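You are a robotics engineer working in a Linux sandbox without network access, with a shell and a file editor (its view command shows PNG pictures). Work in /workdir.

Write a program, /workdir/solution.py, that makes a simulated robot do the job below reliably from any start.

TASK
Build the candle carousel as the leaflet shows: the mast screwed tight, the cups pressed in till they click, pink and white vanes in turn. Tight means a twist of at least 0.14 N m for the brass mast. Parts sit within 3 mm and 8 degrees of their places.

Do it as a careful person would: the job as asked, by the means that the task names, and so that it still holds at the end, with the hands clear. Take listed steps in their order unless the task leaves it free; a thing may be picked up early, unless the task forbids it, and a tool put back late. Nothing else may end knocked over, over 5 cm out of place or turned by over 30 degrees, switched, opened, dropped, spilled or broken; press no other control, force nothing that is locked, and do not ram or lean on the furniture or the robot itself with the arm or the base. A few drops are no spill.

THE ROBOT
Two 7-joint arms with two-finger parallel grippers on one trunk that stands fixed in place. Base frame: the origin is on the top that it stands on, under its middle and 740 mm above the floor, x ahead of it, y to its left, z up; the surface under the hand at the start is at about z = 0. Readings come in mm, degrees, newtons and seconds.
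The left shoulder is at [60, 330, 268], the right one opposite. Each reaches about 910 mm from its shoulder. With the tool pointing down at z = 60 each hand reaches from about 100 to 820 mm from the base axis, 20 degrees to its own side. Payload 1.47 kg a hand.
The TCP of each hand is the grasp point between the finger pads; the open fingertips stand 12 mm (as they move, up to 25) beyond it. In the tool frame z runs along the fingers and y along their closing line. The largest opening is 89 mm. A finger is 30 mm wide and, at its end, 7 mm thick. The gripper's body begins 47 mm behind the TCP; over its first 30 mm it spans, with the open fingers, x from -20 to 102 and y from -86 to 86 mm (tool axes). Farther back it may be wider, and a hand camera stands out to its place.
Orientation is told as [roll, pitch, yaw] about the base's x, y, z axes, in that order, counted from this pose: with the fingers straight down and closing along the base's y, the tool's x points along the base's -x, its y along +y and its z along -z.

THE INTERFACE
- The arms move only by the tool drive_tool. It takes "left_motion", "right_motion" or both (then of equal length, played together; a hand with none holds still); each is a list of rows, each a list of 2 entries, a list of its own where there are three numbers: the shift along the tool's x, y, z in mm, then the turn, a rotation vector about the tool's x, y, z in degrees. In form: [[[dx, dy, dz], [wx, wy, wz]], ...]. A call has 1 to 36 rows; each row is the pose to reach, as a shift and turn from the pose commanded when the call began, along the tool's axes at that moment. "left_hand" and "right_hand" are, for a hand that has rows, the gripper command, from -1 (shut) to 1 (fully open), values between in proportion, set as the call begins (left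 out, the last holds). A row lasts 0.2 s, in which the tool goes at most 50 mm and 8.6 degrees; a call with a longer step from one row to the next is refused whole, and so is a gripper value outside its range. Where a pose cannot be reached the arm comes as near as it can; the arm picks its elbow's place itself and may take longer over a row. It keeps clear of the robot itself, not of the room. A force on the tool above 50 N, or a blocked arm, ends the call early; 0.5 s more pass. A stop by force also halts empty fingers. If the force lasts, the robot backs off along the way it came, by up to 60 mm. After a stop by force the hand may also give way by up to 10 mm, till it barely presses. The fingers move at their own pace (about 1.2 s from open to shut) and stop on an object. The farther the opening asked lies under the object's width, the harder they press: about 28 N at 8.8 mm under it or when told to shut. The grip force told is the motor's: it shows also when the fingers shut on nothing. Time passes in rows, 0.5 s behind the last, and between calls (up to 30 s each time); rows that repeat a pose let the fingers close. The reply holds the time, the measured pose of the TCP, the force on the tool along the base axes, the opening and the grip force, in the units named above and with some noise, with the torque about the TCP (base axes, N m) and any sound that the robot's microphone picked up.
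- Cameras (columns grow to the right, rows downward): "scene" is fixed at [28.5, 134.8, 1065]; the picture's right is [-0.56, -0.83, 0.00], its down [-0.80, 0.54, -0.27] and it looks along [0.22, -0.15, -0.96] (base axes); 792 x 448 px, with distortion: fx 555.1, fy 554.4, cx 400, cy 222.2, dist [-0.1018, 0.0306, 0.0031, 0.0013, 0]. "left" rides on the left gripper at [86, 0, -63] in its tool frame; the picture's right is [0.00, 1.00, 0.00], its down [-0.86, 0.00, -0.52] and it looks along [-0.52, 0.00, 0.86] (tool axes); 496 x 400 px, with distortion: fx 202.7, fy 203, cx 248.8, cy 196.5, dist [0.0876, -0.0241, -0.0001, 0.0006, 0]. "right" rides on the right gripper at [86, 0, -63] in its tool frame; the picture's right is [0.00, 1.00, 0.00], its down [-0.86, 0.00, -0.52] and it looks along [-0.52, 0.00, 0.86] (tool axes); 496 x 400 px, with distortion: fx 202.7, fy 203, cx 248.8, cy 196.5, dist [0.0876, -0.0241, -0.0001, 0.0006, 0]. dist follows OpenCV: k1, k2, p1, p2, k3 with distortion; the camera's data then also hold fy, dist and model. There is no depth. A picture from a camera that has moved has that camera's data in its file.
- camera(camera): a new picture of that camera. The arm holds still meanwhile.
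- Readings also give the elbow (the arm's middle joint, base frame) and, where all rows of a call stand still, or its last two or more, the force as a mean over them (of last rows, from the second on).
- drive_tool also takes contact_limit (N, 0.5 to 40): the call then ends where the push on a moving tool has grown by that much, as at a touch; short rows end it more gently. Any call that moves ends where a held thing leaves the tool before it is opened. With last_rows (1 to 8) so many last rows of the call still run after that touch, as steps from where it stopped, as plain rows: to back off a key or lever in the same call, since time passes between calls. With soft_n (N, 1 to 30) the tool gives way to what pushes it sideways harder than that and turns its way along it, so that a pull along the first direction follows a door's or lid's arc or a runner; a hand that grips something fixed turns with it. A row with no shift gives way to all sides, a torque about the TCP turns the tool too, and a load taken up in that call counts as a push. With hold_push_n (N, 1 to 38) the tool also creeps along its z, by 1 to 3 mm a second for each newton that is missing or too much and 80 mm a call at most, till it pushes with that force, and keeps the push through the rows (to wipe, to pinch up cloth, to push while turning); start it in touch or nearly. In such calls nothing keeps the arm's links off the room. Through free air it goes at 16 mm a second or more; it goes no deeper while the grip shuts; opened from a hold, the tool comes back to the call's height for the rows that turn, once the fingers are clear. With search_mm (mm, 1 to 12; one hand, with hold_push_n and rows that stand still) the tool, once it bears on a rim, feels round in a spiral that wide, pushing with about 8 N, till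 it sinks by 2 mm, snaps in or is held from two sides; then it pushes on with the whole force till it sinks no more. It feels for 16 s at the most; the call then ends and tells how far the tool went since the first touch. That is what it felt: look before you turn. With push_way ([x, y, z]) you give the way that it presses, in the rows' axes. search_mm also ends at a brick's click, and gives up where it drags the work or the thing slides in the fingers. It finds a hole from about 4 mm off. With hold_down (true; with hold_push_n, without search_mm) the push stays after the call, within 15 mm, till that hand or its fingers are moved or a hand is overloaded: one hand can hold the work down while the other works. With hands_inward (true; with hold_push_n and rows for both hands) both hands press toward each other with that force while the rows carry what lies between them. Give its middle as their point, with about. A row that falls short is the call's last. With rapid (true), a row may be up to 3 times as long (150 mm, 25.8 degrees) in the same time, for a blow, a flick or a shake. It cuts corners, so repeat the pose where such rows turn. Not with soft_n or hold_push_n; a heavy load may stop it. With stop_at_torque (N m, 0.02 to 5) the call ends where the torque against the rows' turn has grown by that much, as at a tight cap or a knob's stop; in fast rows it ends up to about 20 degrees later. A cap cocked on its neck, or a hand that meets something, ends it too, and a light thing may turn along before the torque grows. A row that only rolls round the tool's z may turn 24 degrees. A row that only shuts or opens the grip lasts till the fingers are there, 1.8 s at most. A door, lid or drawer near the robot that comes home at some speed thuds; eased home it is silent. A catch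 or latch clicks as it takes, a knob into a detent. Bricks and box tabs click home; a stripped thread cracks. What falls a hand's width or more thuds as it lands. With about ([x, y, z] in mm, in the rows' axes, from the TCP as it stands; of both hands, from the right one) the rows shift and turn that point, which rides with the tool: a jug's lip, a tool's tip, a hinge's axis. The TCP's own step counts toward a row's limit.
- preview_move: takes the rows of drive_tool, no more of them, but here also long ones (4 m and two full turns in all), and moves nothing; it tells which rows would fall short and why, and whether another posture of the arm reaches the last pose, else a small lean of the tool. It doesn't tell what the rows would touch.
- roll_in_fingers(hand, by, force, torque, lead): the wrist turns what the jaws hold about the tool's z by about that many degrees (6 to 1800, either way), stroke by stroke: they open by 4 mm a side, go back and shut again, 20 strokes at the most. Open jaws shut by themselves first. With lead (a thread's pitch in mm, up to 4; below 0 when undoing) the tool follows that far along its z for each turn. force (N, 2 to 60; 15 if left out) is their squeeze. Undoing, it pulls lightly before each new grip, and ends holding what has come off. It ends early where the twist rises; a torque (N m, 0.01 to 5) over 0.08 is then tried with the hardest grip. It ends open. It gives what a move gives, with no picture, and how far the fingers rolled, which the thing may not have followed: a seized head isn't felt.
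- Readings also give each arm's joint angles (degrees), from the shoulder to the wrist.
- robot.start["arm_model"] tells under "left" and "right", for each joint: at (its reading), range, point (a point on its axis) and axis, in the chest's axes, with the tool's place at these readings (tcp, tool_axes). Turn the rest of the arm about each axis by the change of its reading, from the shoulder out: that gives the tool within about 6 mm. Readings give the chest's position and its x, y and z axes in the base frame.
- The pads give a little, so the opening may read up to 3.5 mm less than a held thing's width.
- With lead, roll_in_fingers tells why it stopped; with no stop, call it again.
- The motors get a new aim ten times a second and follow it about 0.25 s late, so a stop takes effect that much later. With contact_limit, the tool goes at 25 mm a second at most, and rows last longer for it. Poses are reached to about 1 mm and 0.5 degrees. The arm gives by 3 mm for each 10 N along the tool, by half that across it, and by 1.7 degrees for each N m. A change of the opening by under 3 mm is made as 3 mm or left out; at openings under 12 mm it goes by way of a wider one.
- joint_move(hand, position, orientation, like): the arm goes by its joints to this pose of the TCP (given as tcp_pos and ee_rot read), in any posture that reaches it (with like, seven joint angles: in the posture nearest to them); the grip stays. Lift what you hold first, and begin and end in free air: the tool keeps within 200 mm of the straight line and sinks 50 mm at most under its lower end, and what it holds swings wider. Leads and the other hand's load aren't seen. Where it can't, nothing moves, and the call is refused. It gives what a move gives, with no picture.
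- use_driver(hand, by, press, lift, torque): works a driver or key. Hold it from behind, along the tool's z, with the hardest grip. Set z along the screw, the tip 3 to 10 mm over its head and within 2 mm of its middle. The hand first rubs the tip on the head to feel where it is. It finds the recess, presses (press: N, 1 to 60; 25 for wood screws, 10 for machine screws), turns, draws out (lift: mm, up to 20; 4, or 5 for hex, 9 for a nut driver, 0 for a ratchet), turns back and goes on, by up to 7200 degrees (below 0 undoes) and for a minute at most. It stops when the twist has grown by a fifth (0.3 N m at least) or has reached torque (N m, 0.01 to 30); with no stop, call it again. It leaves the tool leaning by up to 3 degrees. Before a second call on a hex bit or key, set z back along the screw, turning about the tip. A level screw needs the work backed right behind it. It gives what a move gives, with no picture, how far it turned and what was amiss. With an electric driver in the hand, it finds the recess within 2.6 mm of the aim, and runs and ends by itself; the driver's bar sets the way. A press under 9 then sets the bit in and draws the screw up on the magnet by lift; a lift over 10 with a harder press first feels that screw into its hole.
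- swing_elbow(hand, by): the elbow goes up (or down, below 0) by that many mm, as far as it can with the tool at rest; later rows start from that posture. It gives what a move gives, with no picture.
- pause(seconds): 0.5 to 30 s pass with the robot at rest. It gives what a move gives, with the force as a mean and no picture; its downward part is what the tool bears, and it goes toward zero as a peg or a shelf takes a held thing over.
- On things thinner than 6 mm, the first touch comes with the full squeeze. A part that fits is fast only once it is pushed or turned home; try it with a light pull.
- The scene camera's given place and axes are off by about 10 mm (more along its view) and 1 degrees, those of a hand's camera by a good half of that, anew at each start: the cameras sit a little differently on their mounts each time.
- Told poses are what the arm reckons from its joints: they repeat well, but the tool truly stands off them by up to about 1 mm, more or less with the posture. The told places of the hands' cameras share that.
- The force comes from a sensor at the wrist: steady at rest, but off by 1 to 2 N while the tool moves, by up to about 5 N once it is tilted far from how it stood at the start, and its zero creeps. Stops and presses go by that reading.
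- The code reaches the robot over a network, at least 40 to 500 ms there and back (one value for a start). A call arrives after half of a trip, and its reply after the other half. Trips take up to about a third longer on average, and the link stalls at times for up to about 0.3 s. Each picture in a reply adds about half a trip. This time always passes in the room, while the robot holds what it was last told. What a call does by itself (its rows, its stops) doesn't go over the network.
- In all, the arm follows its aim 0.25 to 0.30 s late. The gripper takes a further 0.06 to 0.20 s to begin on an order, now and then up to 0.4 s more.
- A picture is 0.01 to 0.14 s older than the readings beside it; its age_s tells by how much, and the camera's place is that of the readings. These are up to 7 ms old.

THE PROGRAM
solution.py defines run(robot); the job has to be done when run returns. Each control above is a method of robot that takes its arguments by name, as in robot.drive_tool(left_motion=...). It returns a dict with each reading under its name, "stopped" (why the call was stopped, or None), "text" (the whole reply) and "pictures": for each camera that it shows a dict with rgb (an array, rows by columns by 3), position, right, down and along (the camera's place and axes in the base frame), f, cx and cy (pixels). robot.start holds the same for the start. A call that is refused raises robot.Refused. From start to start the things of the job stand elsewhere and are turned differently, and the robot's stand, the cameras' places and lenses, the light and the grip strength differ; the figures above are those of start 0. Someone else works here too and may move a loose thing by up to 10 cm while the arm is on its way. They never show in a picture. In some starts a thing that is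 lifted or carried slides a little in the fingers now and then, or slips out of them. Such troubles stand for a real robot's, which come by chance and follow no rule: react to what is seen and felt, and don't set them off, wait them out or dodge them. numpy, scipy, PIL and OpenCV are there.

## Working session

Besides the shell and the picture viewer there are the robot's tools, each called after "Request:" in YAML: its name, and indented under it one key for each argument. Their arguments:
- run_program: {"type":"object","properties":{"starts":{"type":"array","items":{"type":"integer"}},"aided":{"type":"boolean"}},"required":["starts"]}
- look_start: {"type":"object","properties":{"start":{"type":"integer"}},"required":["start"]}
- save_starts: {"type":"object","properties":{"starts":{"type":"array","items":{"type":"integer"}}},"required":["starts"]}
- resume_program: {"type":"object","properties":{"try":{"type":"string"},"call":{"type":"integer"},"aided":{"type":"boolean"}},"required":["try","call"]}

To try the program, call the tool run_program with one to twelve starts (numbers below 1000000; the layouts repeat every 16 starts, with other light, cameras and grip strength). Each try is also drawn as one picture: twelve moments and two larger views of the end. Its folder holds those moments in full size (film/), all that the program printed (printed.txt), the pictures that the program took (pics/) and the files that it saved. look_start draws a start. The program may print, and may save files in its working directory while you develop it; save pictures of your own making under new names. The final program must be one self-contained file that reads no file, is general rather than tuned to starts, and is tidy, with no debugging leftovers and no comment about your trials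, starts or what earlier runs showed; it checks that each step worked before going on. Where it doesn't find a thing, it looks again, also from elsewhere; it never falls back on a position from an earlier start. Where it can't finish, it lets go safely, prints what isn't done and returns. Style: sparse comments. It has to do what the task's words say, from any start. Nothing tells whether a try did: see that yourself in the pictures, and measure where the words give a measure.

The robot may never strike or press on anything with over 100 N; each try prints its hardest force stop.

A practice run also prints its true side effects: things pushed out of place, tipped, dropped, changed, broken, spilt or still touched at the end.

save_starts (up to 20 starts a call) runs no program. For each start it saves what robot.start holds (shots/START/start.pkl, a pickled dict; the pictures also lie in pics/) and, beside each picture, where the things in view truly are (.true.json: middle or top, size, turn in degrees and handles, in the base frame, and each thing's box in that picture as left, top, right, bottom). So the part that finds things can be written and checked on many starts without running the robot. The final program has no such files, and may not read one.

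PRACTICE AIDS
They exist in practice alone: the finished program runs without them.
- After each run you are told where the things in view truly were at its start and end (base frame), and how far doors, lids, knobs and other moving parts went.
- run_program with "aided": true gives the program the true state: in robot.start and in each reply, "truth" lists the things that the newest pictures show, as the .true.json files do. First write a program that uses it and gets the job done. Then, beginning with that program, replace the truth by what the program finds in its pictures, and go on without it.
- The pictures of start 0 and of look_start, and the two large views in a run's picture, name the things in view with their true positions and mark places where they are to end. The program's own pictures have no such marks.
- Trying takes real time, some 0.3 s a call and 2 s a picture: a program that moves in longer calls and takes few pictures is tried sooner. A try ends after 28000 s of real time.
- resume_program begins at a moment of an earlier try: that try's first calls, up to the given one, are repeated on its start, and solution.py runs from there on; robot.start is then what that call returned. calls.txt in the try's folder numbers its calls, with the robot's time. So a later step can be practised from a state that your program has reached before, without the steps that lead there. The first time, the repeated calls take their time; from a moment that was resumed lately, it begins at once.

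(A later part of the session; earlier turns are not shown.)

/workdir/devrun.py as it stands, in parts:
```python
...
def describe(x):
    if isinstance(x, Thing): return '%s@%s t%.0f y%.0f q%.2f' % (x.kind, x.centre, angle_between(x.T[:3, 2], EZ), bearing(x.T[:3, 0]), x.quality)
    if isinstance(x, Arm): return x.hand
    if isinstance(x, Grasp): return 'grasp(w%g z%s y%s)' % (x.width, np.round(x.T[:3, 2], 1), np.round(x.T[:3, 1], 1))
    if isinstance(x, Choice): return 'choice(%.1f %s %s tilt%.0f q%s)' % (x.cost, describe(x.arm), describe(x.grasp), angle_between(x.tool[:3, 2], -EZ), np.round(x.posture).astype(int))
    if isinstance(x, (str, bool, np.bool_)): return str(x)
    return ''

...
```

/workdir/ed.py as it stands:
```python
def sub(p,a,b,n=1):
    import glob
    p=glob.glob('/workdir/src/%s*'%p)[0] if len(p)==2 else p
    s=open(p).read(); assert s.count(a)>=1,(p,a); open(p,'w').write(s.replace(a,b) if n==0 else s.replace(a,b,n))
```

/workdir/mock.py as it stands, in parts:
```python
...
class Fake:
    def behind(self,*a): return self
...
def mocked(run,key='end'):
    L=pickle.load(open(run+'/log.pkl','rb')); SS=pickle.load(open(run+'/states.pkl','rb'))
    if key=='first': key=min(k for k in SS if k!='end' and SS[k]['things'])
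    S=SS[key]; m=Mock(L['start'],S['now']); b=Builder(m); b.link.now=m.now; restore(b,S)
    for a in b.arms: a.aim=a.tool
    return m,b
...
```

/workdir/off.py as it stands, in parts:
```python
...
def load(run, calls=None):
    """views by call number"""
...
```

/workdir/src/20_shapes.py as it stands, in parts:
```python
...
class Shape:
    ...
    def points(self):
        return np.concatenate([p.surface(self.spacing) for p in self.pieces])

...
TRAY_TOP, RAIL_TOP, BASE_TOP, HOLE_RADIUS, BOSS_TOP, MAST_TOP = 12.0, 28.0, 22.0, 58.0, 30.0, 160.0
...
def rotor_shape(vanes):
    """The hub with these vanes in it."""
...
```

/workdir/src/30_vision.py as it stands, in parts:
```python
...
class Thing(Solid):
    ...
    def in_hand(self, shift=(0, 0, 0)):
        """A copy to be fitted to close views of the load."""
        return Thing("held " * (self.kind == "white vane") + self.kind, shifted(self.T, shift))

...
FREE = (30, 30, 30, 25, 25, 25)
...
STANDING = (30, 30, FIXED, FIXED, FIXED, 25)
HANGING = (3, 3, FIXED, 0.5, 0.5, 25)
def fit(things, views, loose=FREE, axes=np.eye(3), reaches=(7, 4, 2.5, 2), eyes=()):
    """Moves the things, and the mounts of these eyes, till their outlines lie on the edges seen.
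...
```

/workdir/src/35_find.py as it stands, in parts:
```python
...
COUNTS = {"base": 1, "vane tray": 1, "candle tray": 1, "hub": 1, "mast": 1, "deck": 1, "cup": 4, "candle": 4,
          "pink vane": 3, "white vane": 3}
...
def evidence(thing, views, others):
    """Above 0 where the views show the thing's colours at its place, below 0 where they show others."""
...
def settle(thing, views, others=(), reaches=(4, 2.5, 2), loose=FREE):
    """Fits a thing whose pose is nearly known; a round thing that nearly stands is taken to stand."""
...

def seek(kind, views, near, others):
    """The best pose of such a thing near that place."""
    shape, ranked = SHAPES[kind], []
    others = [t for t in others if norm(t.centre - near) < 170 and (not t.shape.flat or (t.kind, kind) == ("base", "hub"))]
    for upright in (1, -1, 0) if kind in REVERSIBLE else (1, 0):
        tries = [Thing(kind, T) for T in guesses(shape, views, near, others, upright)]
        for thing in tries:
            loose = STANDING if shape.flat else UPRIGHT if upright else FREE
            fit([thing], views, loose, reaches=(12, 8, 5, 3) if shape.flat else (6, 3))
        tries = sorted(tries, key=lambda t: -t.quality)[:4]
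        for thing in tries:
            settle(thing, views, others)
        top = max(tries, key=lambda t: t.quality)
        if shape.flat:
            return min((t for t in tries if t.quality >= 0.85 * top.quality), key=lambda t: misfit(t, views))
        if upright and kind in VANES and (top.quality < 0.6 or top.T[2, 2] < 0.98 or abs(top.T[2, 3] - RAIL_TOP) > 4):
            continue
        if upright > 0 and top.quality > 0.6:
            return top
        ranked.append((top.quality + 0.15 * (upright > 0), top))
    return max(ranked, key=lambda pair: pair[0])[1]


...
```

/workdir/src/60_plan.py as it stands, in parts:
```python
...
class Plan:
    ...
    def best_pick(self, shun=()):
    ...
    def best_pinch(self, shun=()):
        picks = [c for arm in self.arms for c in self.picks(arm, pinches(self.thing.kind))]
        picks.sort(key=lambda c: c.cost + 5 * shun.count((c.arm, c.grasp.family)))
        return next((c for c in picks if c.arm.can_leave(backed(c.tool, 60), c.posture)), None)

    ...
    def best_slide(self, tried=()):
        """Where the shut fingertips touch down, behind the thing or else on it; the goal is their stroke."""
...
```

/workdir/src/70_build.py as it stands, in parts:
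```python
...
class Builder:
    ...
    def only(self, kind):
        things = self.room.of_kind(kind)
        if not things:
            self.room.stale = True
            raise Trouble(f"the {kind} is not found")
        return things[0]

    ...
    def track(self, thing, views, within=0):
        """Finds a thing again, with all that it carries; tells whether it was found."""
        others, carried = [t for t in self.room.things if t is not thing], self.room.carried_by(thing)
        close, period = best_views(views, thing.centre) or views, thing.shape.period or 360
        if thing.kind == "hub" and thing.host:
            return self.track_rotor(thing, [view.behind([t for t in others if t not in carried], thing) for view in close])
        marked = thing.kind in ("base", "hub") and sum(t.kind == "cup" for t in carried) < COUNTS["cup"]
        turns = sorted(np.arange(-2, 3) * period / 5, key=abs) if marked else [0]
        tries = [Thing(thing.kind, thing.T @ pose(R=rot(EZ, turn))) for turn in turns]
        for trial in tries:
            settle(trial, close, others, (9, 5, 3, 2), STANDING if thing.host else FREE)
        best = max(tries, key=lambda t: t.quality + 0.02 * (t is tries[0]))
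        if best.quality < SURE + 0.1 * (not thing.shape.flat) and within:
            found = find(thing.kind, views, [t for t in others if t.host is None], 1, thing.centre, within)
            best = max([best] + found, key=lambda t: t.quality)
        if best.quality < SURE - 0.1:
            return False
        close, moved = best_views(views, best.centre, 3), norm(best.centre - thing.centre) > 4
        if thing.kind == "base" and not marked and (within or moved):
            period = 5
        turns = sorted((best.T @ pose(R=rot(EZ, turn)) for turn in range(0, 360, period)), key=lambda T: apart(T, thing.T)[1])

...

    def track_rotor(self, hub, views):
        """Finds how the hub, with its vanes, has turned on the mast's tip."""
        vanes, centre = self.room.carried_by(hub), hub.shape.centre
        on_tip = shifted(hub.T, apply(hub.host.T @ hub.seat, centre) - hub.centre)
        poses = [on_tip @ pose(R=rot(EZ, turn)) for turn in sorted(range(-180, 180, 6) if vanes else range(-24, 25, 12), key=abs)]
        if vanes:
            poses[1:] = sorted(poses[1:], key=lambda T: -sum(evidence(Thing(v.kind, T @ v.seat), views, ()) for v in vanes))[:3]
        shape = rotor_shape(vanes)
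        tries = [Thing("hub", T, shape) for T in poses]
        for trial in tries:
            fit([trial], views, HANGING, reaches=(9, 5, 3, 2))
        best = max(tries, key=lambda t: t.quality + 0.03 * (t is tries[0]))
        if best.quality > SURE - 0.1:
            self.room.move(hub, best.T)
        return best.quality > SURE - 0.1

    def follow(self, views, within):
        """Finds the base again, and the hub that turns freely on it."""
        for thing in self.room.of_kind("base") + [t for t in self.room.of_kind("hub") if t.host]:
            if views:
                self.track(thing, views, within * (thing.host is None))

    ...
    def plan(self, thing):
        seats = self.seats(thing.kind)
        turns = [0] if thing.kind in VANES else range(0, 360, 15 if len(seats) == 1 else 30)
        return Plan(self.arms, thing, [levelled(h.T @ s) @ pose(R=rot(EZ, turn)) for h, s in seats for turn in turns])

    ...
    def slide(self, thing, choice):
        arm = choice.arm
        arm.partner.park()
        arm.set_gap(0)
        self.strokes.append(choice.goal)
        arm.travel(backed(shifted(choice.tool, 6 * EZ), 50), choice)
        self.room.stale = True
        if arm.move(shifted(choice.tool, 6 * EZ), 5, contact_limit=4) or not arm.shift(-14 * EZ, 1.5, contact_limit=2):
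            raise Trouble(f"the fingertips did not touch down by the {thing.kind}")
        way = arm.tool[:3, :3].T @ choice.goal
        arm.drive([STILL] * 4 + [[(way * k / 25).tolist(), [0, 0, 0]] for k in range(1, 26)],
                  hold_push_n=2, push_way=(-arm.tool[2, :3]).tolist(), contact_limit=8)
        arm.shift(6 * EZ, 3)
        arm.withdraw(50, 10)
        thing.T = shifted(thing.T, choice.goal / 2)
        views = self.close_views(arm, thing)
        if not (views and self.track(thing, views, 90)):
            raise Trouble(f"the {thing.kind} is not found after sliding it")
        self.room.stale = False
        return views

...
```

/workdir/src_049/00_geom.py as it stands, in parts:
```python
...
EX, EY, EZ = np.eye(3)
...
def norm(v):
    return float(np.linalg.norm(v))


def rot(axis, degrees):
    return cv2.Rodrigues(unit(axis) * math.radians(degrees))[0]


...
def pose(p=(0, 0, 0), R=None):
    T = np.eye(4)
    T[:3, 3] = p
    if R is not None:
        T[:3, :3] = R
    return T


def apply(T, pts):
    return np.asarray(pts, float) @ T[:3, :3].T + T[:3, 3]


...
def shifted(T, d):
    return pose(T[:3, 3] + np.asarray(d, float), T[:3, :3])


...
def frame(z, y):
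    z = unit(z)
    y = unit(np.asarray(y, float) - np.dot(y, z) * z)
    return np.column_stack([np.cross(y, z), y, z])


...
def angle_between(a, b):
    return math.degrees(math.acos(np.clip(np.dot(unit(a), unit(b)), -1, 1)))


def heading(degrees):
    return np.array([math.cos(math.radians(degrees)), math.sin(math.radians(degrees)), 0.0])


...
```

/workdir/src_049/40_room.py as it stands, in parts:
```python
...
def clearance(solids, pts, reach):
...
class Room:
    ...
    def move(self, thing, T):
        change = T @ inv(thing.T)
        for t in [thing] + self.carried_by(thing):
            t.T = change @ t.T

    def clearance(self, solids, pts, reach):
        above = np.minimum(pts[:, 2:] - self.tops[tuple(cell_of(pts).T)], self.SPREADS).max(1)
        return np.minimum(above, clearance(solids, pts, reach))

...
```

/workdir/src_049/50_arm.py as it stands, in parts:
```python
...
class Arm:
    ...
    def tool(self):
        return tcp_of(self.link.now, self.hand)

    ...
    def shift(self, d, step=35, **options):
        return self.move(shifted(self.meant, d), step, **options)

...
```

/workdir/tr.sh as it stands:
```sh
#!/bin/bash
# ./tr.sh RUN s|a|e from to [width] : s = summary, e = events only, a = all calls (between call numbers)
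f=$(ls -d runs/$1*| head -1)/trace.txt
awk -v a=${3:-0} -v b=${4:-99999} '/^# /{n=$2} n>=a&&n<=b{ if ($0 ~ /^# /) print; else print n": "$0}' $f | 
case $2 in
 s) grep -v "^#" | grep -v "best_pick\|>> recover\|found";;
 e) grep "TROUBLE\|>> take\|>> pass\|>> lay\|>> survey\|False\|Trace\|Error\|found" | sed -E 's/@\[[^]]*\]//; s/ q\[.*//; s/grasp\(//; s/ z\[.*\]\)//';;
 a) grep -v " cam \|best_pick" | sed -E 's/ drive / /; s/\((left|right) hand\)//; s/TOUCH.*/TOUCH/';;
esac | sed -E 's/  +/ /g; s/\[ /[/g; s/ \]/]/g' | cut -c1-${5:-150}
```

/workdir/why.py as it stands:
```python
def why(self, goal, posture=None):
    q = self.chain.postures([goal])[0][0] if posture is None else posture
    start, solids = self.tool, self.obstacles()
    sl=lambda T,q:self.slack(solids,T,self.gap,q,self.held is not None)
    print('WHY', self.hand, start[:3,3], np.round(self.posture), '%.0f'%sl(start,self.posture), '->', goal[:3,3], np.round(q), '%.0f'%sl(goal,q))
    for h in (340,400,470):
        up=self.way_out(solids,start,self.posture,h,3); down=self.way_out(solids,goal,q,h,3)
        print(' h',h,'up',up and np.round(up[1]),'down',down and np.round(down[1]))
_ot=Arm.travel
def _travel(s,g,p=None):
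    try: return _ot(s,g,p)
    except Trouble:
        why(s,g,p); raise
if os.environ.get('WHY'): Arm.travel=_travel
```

View /workdir/v/a.png

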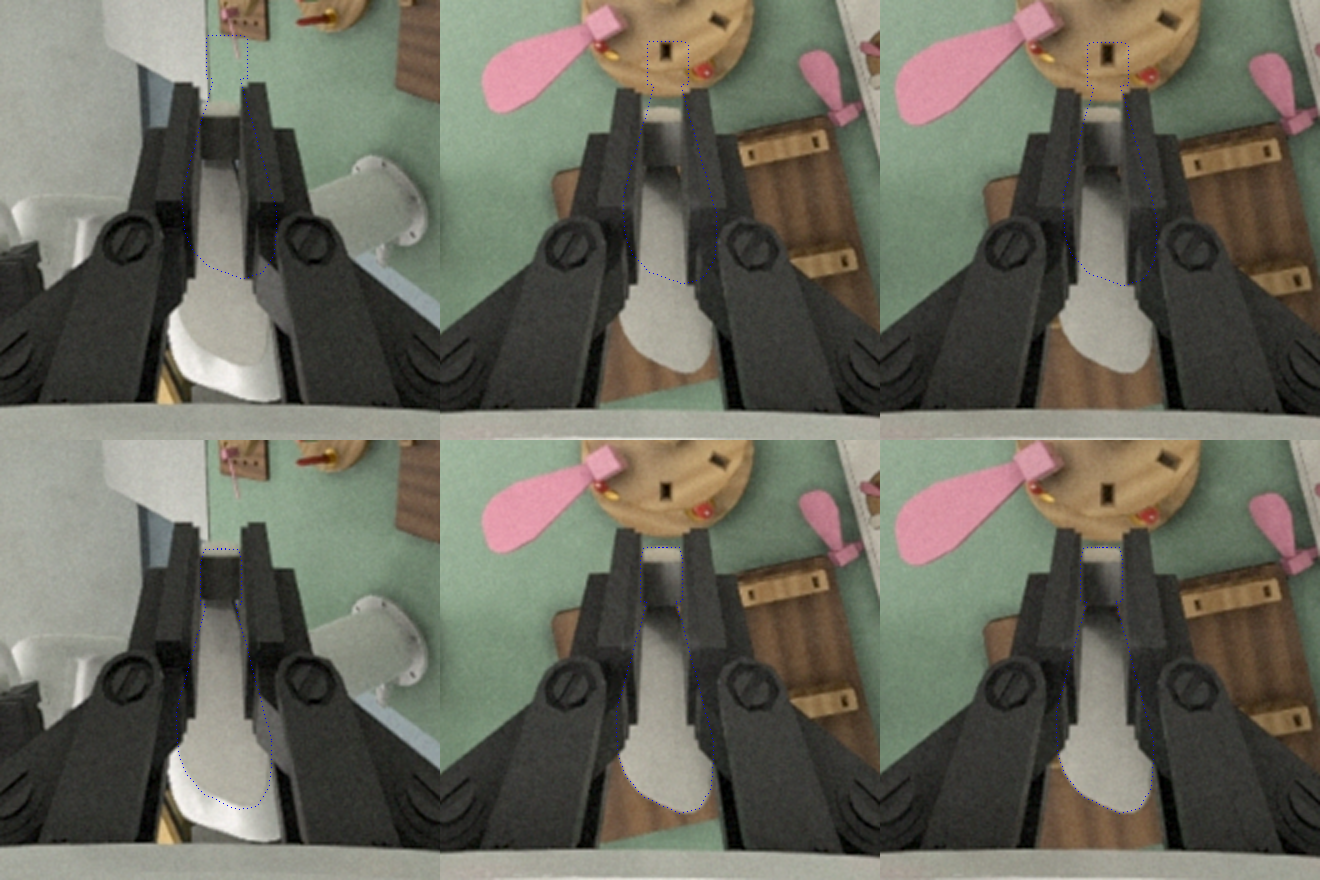

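```bash
cd /workdir && cat > p19.py <<'EOF'
from ed import sub
sub('70','''        for starts, loose in (([0], slide), ([-6, 6, 12, 18, 24, 30], slide), ([0] * (thing.kind not in ("cup", "candle")), swivel)):
            trials = [thing.in_hand(start * axes[:, 2]) for start in starts]
''','''        stay, as_taken = [np.zeros(3)], (arm.tool @ inv(arm.grasp.T) - thing.T)[:3, 3]
        slid = [s * axes[:, 2] for s in (-6, 6, 12, 18, 24, 30)] + [as_taken]
        for starts, loose in ((stay, slide), (slid, slide), (stay * (thing.kind not in ("cup", "candle")), swivel)):
            trials = [thing.in_hand(start) for start in starts]
''')
sub('60','''    "cup": [(19.4, 14.3, 0, 0), (19.4, 17, 25, 8), (19.4, 18.5, 48, 9), (19.4, 20, 25, -4), (19.4, 21, 36, -9),
            (9.4, 8, 180, 0), (9.4, 4.5, 130, -8)],''','''    "cup": [(19.4, 14.3, 0, 0), (19.4, 17, 25, 8), (19.4, 18.5, 48, 9), (19.4, 20, 25, -4), (19.4, 21, 36, -9),
            (9.4, 8, 180, 0), (9.4, 4.5, 130, -8)],''')
sub('60','''        for side in (1, -1):
            family = None
            for yaw in range(0, 360, 15 if lean < 90 else 30):''','''        final = lean < 90 and (kind != "cup" or aside >= 0)  # a cup is pressed in by its dish
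        for side in (1, -1):
            family = None
            for yaw in range(0, 360, 15 if lean < 90 else 30):''')
sub('60','width, cost, lean < 90, -side * aside, family)','width, cost, final, -side * aside, family)')
EOF
python p19.py; ./tr.sh 052_start18 a 1285 1302 170 | grep -v "joint"; ./tr.sh 052_start19 a 945 1000 170 | grep -v "joint\|contact=5"
```

```text
# 1285 L 11 contact=4 t2272 [514.3 299.1 49.7] [0 0 24] F [0. -0.5 0.4] g 0.0
# 1286 L 11 contact=2 t2274 [514.5 299.2 41.9] [0 0 24] F [0. -0.6 0.8] g 0.0 stopped in row 8 : TOUCH
# 1287 L 29 hold_pu=2 contact=8 t2280 [504.4 353.8 40.9] [0 0 24] F [0. -0.9 0.2] g 0.0
# 1288 L 4 t2282 [504.9 353.7 47.1] [0 0 24] F [0.1 -0.7 0.2] g 0.0
# 1289 L 6 t2284 [504.5 353.4 96.8] [0 0 24] F [0.2 -0.6 0.2] g 0.0
# 1290 L 2 left_ha=1.0 t2286 [504.5 353.6 96.8] [0 0 24] F [0.1 -0.6 0.2] g 88.4
# 1291 L 2 t2287 [511.8 354.3 105.3] [0 0 30] F [0.1 -0.6 0.2] g 88.4
# 1293 L 2 t2289 [511.5 353.7 139.6] [0 0 30] F [0. -0.5 0.4] g 88.4
# 1294 L 10 t2291 [519.5 325.3 153.2] [0 0 90] F [-0.1 -0.8 0.3] g 88.4
1295: track pink vane@[516.1 342.9 9.8] t71 y100 q0.84 True TRUE [-0.1 1.1 -1.8] t70 y100
1295: >> slide pink vane@[516.1 342.9 9.8] t71 y100 q0.84 choice(-0.6 left tilt0 q[-13 16 15 131 -8 34 -148])
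# 1296 L 2 left_ha=-1.0 t2303 [519.4 325.4 152.9] [0 0 90] F [0. -0.9 0.2] g 0.0
# 1297 L 11 t2306 [517.7 313.4 101.7] [0 0 24] F [0. -0.8 0.5] g 0.0
# 1298 L 11 contact=4 t2309 [518.7 312.9 51.9] [0 0 24] F [0.1 -1. 0.3] g 0.0
# 1299 L 11 contact=2 t2311 [518. 313.1 38.4] [0 0 24] F [0.1 -1. 0.2] g 0.0
1299: !! TROUBLE in slide the fingertips did not touch down by the pink vane
1299: >> recover
# 1300 L 7 contact=8 t2314 [518.3 312.8 67.8] [0 0 24] F [0. -0.8 0.3] g 0.0
# 1301 L 8 contact=8 t2316 [517.9 313.1 98.1] [0 0 24] F [-0.1 -0.7 0.5] g 0.0
1301: ==== step at call 1301 mount a pink vane cpu 242
1301: >> survey
# 1302 L 2 left_ha=1.0 t2318 [517.9 313. 97.9] [0 0 24] F [-0.1 -0.8 0.5] g 88.4
# 945 R 4 t2054 [324.5 -22.2 523.5] [62 -27 -35] F [-2. 1.2 -0.5] g 13.9 head pan, tilt: [10.3, 61.4]
946: grip [-0.1 0.2 -1.] [0.1 1.9 0.2] chg 0.9/1.9 q0.00 TRUE [-2.2 0.1 0.3] t65 y-19
949: >> put left choice(2.7 left tilt2 q[45 2 0 113 -2 66 113])
# 952 L 3 t2066 [401.3 -5. 297.8] [0 2 -113] F [0.3 -0.2 -0.2] g 12.1 head pan, tilt: [10.3, 61.4]
953: grip [-0.1 0.3 -0.6] [0.1 1.9 0.2] chg 0.5/0.0 q0.35 TRUE [0.1 1.8 1.2] t2 y-113
953: track hub@[412.2 21.4 191.7] t2 y67 q0.90 True TRUE [-0.2 0.6 0.3] t2 y127
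955: grip [-0.1 0.2 -0.5] [0.1 1.9 0.2] chg 0.1/0.0 q0.26 TRUE [0.2 1.3 0.7] t2 y-113
955: track hub@[412.2 21.5 191.7] t2 y67 q0.90 True TRUE [-0.2 0.5 0.3] t2 y127
# 961 L 18 contact=3 t2080 [401.5 -5.6 250.4] [0 2 -113] F [0. -0.7 0.5] g 12.1 head pan, tilt: [10.3, 61.4] stopped in row 8 : TOUCH
# 962 L 4 hold_pu=4 t2082 [401. -5.6 249.6] [0 2 -113] F [-0.2 -2.6 3.2] g 12.1 head pan, tilt: [10.3, 61.4]
# 963 L 6 t2084 [401.2 -4.5 265.3] [0 2 -113] F [0.3 -0.1 0.1] g 12.1 head pan, tilt: [10.3, 61.4]
964: grip [-1.7 0.7 3.6] [0.1 -0.8 0.2] chg 1.8/2.7 q0.16 TRUE [-0.6 -1.7 -2.1] t2 y-113
964: track hub@[411.7 21.8 191.7] t2 y-174 q0.90 True TRUE [0.3 0.2 0.3] t2 y126
# 965 L 8 contact=8 t2087 [401.2 -5.4 296.3] [0 2 -113] F [0.4 -0.1 -0.2] g 12.1 head pan, tilt: [10.3, 61.4]
# 966 L 6 t2090 [420. 137.6 286.] [0 0 -90] F [0.3 -0.1 0.] g 12.1 head pan, tilt: [10.3, 61.4]
# 968 L 10 t2094 [518.6 72.8 285.9] [0 0 -150] F [0.2 -0.2 0.1] g 12.1 head pan, tilt: [10.3, 61.4]
# 970 L 10 t2097 [510.7 -46. 286.6] [0 0 150] F [0.2 -0.2 0.1] g 12.1 head pan, tilt: [10.3, 61.4]
971: track base@[411.8 20.6 17.5] t0 y26 q0.78 True TRUE [0.2 0.4 -0.5] t0 y160
971: track hub@[411.8 22.2 191.7] t3 y-174 q0.90 True TRUE [0.2 -0.2 0.3] t2 y126
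971: !! TROUBLE in put the carousel is not where it was
971: >> recover
971: ==== step at call 971 mount a white vane cpu 163
971: >> put left choice(2.1 left tilt1 q[39 3 0 113 -1 64 -135])
# 972 L 4 t2102 [488.9 -28.4 340.1] [0 0 150] F [0.3 -0.2 -0.1] g 12.1 head pan, tilt: [10.3, 61.4]
# 973 L 12 t2105 [465.1 -0.3 339.4] [-1 -1 77] F [0.3 0. 0.] g 12.1 head pan, tilt: [10.3, 61.4]
# 974 L 12 t2109 [441.8 26.6 339.9] [0 -1 6] F [0.4 0.1 0.2] g 12.1 head pan, tilt: [10.3, 61.4]
# 975 L 3 t2110 [442. 26.8 293.1] [0 -1 6] F [0.3 0. 0.1] g 12.1 head pan, tilt: [10.3, 61.4]
976: grip [-0.5 0.6 3.3] [0.1 -2.7 0.2] chg 1.2/1.9 q0.00 TRUE [2.2 0.8 -2.9] t1 y6
976: track hub@[411.5 21. 191.7] t3 y66 q0.90 True TRUE [0.5 1. 0.3] t2 y126
# 977 L 3 t2113 [441.6 26.6 340.] [0 -1 6] F [0.4 0. -0.1] g 12.1 head pan, tilt: [10.3, 61.4]
# 979 L 3 t2117 [293.6 28.6 286.7] [0 0 0] F [0.3 -0.2 0.2] g 12.1 head pan, tilt: [10.3, 61.4]
# 981 L 10 t2120 [346.9 -78.2 286.3] [0 0 60] F [0.2 -0.1 0.2] g 12.1 head pan, tilt: [10.3, 61.4]
# 983 L 10 t2124 [464. -85.2 286.2] [0 0 120] F [0.2 -0.1 0.] g 12.1 head pan, tilt: [10.3, 61.4]
984: track base@[412.9 20.9 17.5] t0 y26 q0.80 True TRUE [-0.9 0.1 -0.5] t0 y160
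984: track hub@[412.4 20.6 191.7] t1 y66 q0.90 True TRUE [-0.4 1.4 0.3] t2 y126
984: !! TROUBLE in put the carousel is not where it was
984: >> recover
984: ==== step at call 984 mount a white vane cpu 165
984: >> put left choice(2.2 left tilt3 q[43 1 0 115 3 63 108])
# 985 L 10 t2130 [432.4 -45.6 289.9] [1 -1 -177] F [0.3 -0.1 0.2] g 12.1 head pan, tilt: [10.3, 61.4]
# 986 L 11 t2133 [400.7 -5.8 293.8] [0 -2 -114] F [0.2 -0.2 0.2] g 12.1 head pan, tilt: [10.3, 61.4]
987: grip [-0.5 0.4 3.8] [0.1 -2.7 0.2] chg 0.6/0.0 q0.36 TRUE [-0.9 -3.3 -3.] t1 y-114
987: track hub@[412. 21.6 191.7] t2 y66 q0.90 True TRUE [-0. 0.4 0.3] t2 y126
989: grip [-0.5 0.2 3.9] [0.1 -2.7 0.2] chg 0.2/0.0 q0.21 TRUE [-1.8 -2.8 -3.] t1 y-114
989: track hub@[412.1 21.6 191.7] t2 y66 q0.90 True TRUE [-0.1 0.4 0.3] t2 y126
# 995 L 18 contact=3 t2146 [400.5 -4.8 249.2] [0 -3 -114] F [0.5 0.3 0.3] g 12.1 head pan, tilt: [10.3, 61.4] stopped in row 5 : TOUCH
# 996 L 4 hold_pu=4 search_=3 t2150 [401.1 -3.7 236.1] [0 -2 -114] F [0.6 0.2 1.4] g 12.1 the left tool went since the first touch: [0.0, 0.3, -11.6] head pan, tilt: [10.
# 997 L 7 contact=3 t2151 [401.3 -3.7 236.1] [0 -2 -114] F [0.4 0.2 1.] g 12.1 head pan, tilt: [10.3, 61.4] stopped in row 3 : TOUCH
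# 998 L 6 hold_pu=2 t2154 [401.3 -3.7 236.1] [0 -2 -114] F [0.5 -0.1 1.2] g 12.1 head pan, tilt: [10.3, 61.4]
# 999 L 2 left_ha=-0.63 t2155 [401.3 -3.7 236.2] [0 -2 -114] F [0.2 -0.3 0.4] g 16.1 head pan, tilt: [10.3, 61.4]
# 1000 L 5 t2157 [401.3 -3.2 255.9] [0 -2 -114] F [0.4 -0.3 0.] g 16.1 head pan, tilt: [10.3, 61.4]
```

```bash
cd /workdir && python - <<'EOF'
import re
s=open('src/70_build.py').read()
a=s.index('    def track_rotor('); b=s.index('    def follow(')
s=s[:a]+s[b:]
a=s.index('        if thing.kind == "hub" and thing.host:\n            return self.track_rotor'); b=s.index('        best = max(tries, key=lambda t: t.quality + 0.02')
s=s[:a]+'''        marked = thing.kind in ("base", "hub") and sum(t.kind == "cup" for t in carried) < COUNTS["cup"]
        if thing.kind == "hub" and thing.host:
            tries = rotor_fits(thing, carried, [view.behind([t for t in others if t not in carried], thing) for view in close])
        else:
            tries = [Thing(thing.kind, thing.T @ pose(R=rot(EZ, k * period / 5))) for k in ((0, -1, 1, -2, 2) if marked else (0,))]
            for trial in tries:
                settle(trial, close, others, (9, 5, 3, 2), STANDING if thing.host else FREE)
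'''+s[b:]
s=s.replace('not arm.shift(-14 * EZ, 1.5, contact_limit=2)','not arm.shift(-20 * EZ, 1.5, contact_limit=2)')
open('src/70_build.py','w').write(s)
s=open('src/35_find.py').read()
s=s.replace('''def seek(kind, views, near, others):''','''def rotor_fits(hub, vanes, views):
    """Fits of the hub and its vanes on the mast's tip, the first from its last known turn."""
    on_tip = shifted(hub.T, apply(hub.host.T @ hub.seat, hub.shape.centre) - hub.centre)
    poses = [on_tip @ pose(R=rot(EZ, turn)) for turn in (range(0, 360, 6) if vanes else (0, -12, 12, -24, 24))]
    if vanes:
        poses[1:] = sorted(poses[1:], key=lambda T: -sum(evidence(Thing(v.kind, T @ v.seat), views, ()) for v in vanes))[:3]
    shape = rotor_shape(vanes)
    tries = [Thing("hub", T, shape) for T in poses]
    for trial in tries:
        fit([trial], views, HANGING, reaches=(9, 5, 3, 2))
    return tries


def seek(kind, views, near, others):''')
open('src/35_find.py','w').write(s)
EOF
grep -n "def track" -A42 src/70_build.py; cat > t81.py <<'EOF'
exec(open('mock.py').read().split("if __name__")[0])
run=sys.argv[1]
m,b=mocked('runs/'+run,int(sys.argv[2])); SS,V=load(run,range(940,1000)); hub=b.only('hub'); T0=hub.T.copy()
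for ks in ((953,),(955,),(964,),(967,969,971),(976,),(987,)):
    b.room.move(hub,T0); a=b.arms[0]; a.held.T=V[ks[-1]].tool@inv(a.grip)
    t0=time.time(); r=b.track(hub,[V[k] for k in ks]); print(ks,r,describe(hub),round(time.time()-t0,2))
    b.room.move(hub,T0@pose(R=rot(EZ,120)))
    r=b.track(hub,[V[k] for k in ks]); print('    from 120',r,describe(hub))
    b.room.move(hub,T0@pose(R=rot(EZ,45)))
    r=b.track(hub,[V[k] for k in ks]); print('    from 45',r,describe(hub))
EOF
python t81.py 052_start19 949
```

```text
106:    def track(self, thing, views, within=0):
107-        """Finds a thing again, with all that it carries; tells whether it was found."""
108-        others, carried = [t for t in self.room.things if t is not thing], self.room.carried_by(thing)
109-        close, period = best_views(views, thing.centre) or views, thing.shape.period or 360
110-        marked = thing.kind in ("base", "hub") and sum(t.kind == "cup" for t in carried) < COUNTS["cup"]
111-        if thing.kind == "hub" and thing.host:
112-            tries = rotor_fits(thing, carried, [view.behind([t for t in others if t not in carried], thing) for view in close])
113-        else:
114-            tries = [Thing(thing.kind, thing.T @ pose(R=rot(EZ, k * period / 5))) for k in ((0, -1, 1, -2, 2) if marked else (0,))]
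115-            for trial in tries:
116-                settle(trial, close, others, (9, 5, 3, 2), STANDING if thing.host else FREE)
117-        best = max(tries, key=lambda t: t.quality + 0.02 * (t is tries[0]))
118-        if best.quality < SURE + 0.1 * (not thing.shape.flat) and within:
119-            found = find(thing.kind, views, [t for t in others if t.host is None], 1, thing.centre, within)
120-            best = max([best] + found, key=lambda t: t.quality)
121-        if best.quality < SURE - 0.1:
122-            return False
123-        close, moved = best_views(views, best.centre, 3), norm(best.centre - thing.centre) > 4
124-        if thing.kind == "base" and not marked and (within or moved):
125-            period = 5
126-        turns = sorted((best.T @ pose(R=rot(EZ, turn)) for turn in range(0, 360, period)), key=lambda T: apart(T, thing.T)[1])
127-
128-        def doubt(T):
129-            parts = [Thing(t.kind, T @ inv(thing.T) @ t.T) for t in carried]
130-            around = parts + [t for t in others if t not in carried]
131-            shown = sum(evidence(t, close, around) for t in parts if t.kind not in ("mast", "deck", "hub"))
132-            return min(apart(T, thing.T)[1], 30) / (200 if moved else 50) - shown
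133-        if thing.kind == "base" and not moved:
134-            turns = [T for T in turns if apart(T, thing.T)[1] < 46]
135-        self.room.move(thing, min(turns, key=doubt) if len(turns) > 1 else turns[0])
136-        thing.quality = best.quality
137-        return True
138-
139-    def follow(self, views, within):
140-        """Finds the base again, and the hub that turns freely on it."""
141-        for thing in self.room.of_kind("base") + [t for t in self.room.of_kind("hub") if t.host]:
142-            if views:
143-                self.track(thing, views, within * (thing.host is None))
144-
145-    def study_grip(self, arm, view, way=-EZ):
146-        """Sees how far the load has slid along that way between the pads."""
147-        thing, closing = arm.held, arm.tool[:3, 1]
148-        axes = frame(way - closing * np.dot(closing, way) + 0.01 * arm.tool[:3, 2], closing)
(953,) True hub@[412.2  21.4 191.7] t2 y67 q0.66 0.22
    from 120 True hub@[412.3  21.4 191.7] t2 y67 q0.65
    from 45 True hub@[412.2  21.4 191.7] t2 y67 q0.66
(955,) True hub@[412.3  21.7 191.7] t2 y67 q0.63 0.21
    from 120 True hub@[412.3  21.7 191.7] t2 y67 q0.63
    from 45 True hub@[412.2  21.6 191.7] t2 y67 q0.61
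(964,) True hub@[411.7  21.7 191.7] t2 y66 q0.58 0.22
    from 120 True hub@[411.8  21.8 191.7] t2 y66 q0.59
    from 45 True hub@[411.7  21.7 191.7] t2 y66 q0.58
(967, 969, 971) True hub@[411.4  22.4 191.7] t3 y66 q0.57 0.43
    from 120 True hub@[411.4  22.4 191.7] t3 y-174 q0.57
    from 45 True hub@[411.4  22.4 191.7] t3 y126 q0.57
(976,) True hub@[411.5  21.  191.7] t2 y66 q0.63 0.21
    from 120 True hub@[411.5  21.  191.7] t2 y66 q0.63
    from 45 True hub@[411.5  21.  191.7] t2 y66 q0.63
(987,) True hub@[412.   21.5 191.7] t2 y66 q0.65 0.2
    from 120 True hub@[412.1  21.5 191.7] t2 y66 q0.65
    from 45 True hub@[412.   21.5 191.7] t2 y66 q0.65
```

```bash
cd /workdir && cat > t82.py <<'EOF'
exec(open('mock.py').read().split("if __name__")[0])
run,kind=sys.argv[1],sys.argv[2]; rng=np.random.default_rng(int(sys.argv[3]))
SS=pickle.load(open('runs/'+run+'/states.pkl','rb'))
def n(S,k): return sum(t[0].endswith(k) and t[3] is not None for t in S['things'])
want={'cup':3,'candle':3,'vane':4,'hub':0}[kind]
key=min(k for k in SS if k!='end' and n(SS[k],kind)==want and (kind!='hub' or n(SS[k],'candle')==4))
m,b=mocked('runs/'+run,key); base=b.only('base')
thing=[t for t in b.room.things if t.kind.endswith(kind) and t.host is None][0]
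def rests(shape):
    H=ConvexHull(np.concatenate([p.vertices for p in shape.pieces])); com=np.average([p.hull.points.mean(0) for p in shape.pieces],0,[p.hull.volume for p in shape.pieces]); out=[]
    for eq,s in zip(H.equations,H.simplices):
        nrm=eq[:3]; p=com-(com@nrm+eq[3])*nrm
        if (H.equations@np.append(p,1)).max()<1e-3 and not any(angle_between(nrm,o)<3 or shape.period==0 and abs(nrm[2]-o[2])<.05 for o in out): out.append(nrm)
    return out
R0=[frame(-nrm,np.cross(nrm,[.3,.5,.1])).T for nrm in rests(thing.shape)]
if kind=='candle': R0=[R for R in R0 if abs(R[2,2])<.1]
print(key,[round(angle_between(R[:,2],EZ)) for R in R0])
others=[t for t in b.room.things if t is not thing]; k=0
while k<int(sys.argv[4]):
    r=rng.uniform(20,75); T=pose(base.centre+r*heading(rng.uniform(0,360)),rot(EZ,rng.uniform(0,360))@R0[rng.integers(len(R0))])@pose(-thing.shape.centre)
    T=shifted(T,(BASE_TOP+.2-apply(T,thing.shape.points)[:,2].min())*EZ)
    if clearance(others,apply(T,thing.shape.points),5).min()<0: continue
    k+=1; thing.T=T; t0=time.time(); out=[]; strokes=[]
    for s in range(4):
        p=b.plan(thing); c=p.best_pick(); how='pick'
        if not c: c=p.best_pinch(); how='pinch'
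        if not c: c=p.best_slide(strokes); how='slide'
        out.append(how+'(t%d c%.0f)'%(angle_between(c.tool[:3,2],-EZ),c.cost) if c else 'NONE')
        if not c or how!='slide': break
        strokes.append(c.goal); thing.T=shifted(thing.T,c.goal*.6); out[-1]+='r%d'%norm((thing.centre-base.centre)[:2])
    print('r%d t%d'%(r,angle_between(T[:3,2],EZ)),*out,'%.0fs'%(time.time()-t0),flush=True)
EOF
(python t82.py 052_start21 cup 0 10; python t82.py 052_start21 candle 0 8) > v/o1.txt 2>&1 & (python t82.py 052_start21 vane 0 10;  python t82.py 052_start21 hub 0 4) > v/o2.txt 2>&1; wait; cat v/o1.txt v/o2.txt
```

```text
277 [110, 49, 180, 0]
r55 t109 pick(t21 c21) 1s
r60 t49 pick(t25 c8) 4s
r36 t179 slide(t20 c2)r56 pick(t0 c13) 15s
r26 t49 NONE 18s
r41 t179 slide(t0 c1)r72 pick(t0 c13) 14s
r27 t49 NONE 18s
r37 t109 NONE 22s
r52 t49 pick(t21 c36) 13s
r32 t0 NONE 16s
r65 t0 pick(t0 c3) 1s
461 [90]
r20 t90 NONE 5s
r53 t90 slide(t20 c-0)r71 pick(t42 c17) 16s
r29 t90 NONE 11s
r36 t90 NONE 11s
r39 t90 NONE 14s
r68 t90 slide(t0 c-1)r83 pick(t42 c8) 16s
r33 t90 NONE 12s
r63 t90 pick(t42 c18) 1s
866 [90, 119, 74, 149, 144, 138, 90]
r60 t118 pinch(t24 c13) 18s
r52 t73 pinch(t22 c11) 10s
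r65 t137 pinch(t19 c12) 14s
r42 t90 pinch(t32 c18) 10s
r51 t90 pick(t18 c13) 3s
r42 t90 pick(t36 c13) 5s
r26 t90 NONE 20s
r73 t90 pinch(t31 c14) 10s
r50 t90 pick(t36 c13) 3s
r68 t137 pick(t42 c13) 8s
507 [39, 39, 39, 39, 39, 39, 39, 39, 39, 39, 39, 39, 145, 145, 39, 39, 39, 39, 39, 39, 39, 39, 39, 39, 39, 39, 145, 145, 145, 145, 39, 39, 39, 39, 39, 145, 39, 39, 145, 145, 145, 145, 145, 145, 39, 39, 39, 145, 39, 39, 39, 39, 145, 145, 145, 145, 145, 145, 39, 39, 145, 145, 39, 39, 39, 39, 145, 145, 145, 39, 39, 145, 145, 145, 145, 39, 39, 145, 145, 39, 39, 39, 39, 39, 39, 145, 145, 39, 39, 145, 145, 145, 145, 145, 145, 145, 145, 145, 145, 145, 145, 145, 39, 39, 39, 145, 145, 145, 145, 145, 145, 145, 145, 145, 145, 145, 145, 145, 145, 90, 90, 90, 90, 90, 90, 90, 90, 90, 90, 90, 90, 90, 90, 90, 90, 90, 90, 90, 90, 90, 90, 90, 90, 90, 90, 90, 90, 90, 90, 90, 90, 90, 90, 90, 90, 90, 90, 90, 90, 90, 90, 90, 90, 90, 90, 90, 90, 90, 90, 90, 0, 180, 90, 90, 90, 90, 90, 90, 90, 90, 90]
r74 t90 pick(t65 c17) 1s
r68 t90 slide(t0 c-1)r83 slide(t20 c3)r97 slide(t20 c1)r95 slide(t20 c1)r87 29s
r64 t90 slide(t0 c-1)r79 slide(t0 c-1)r88 slide(t20 c2)r97 slide(t0 c2)r51 41s
r69 t90 slide(t0 c-1)r86 pick(t65 c11) 16s
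```

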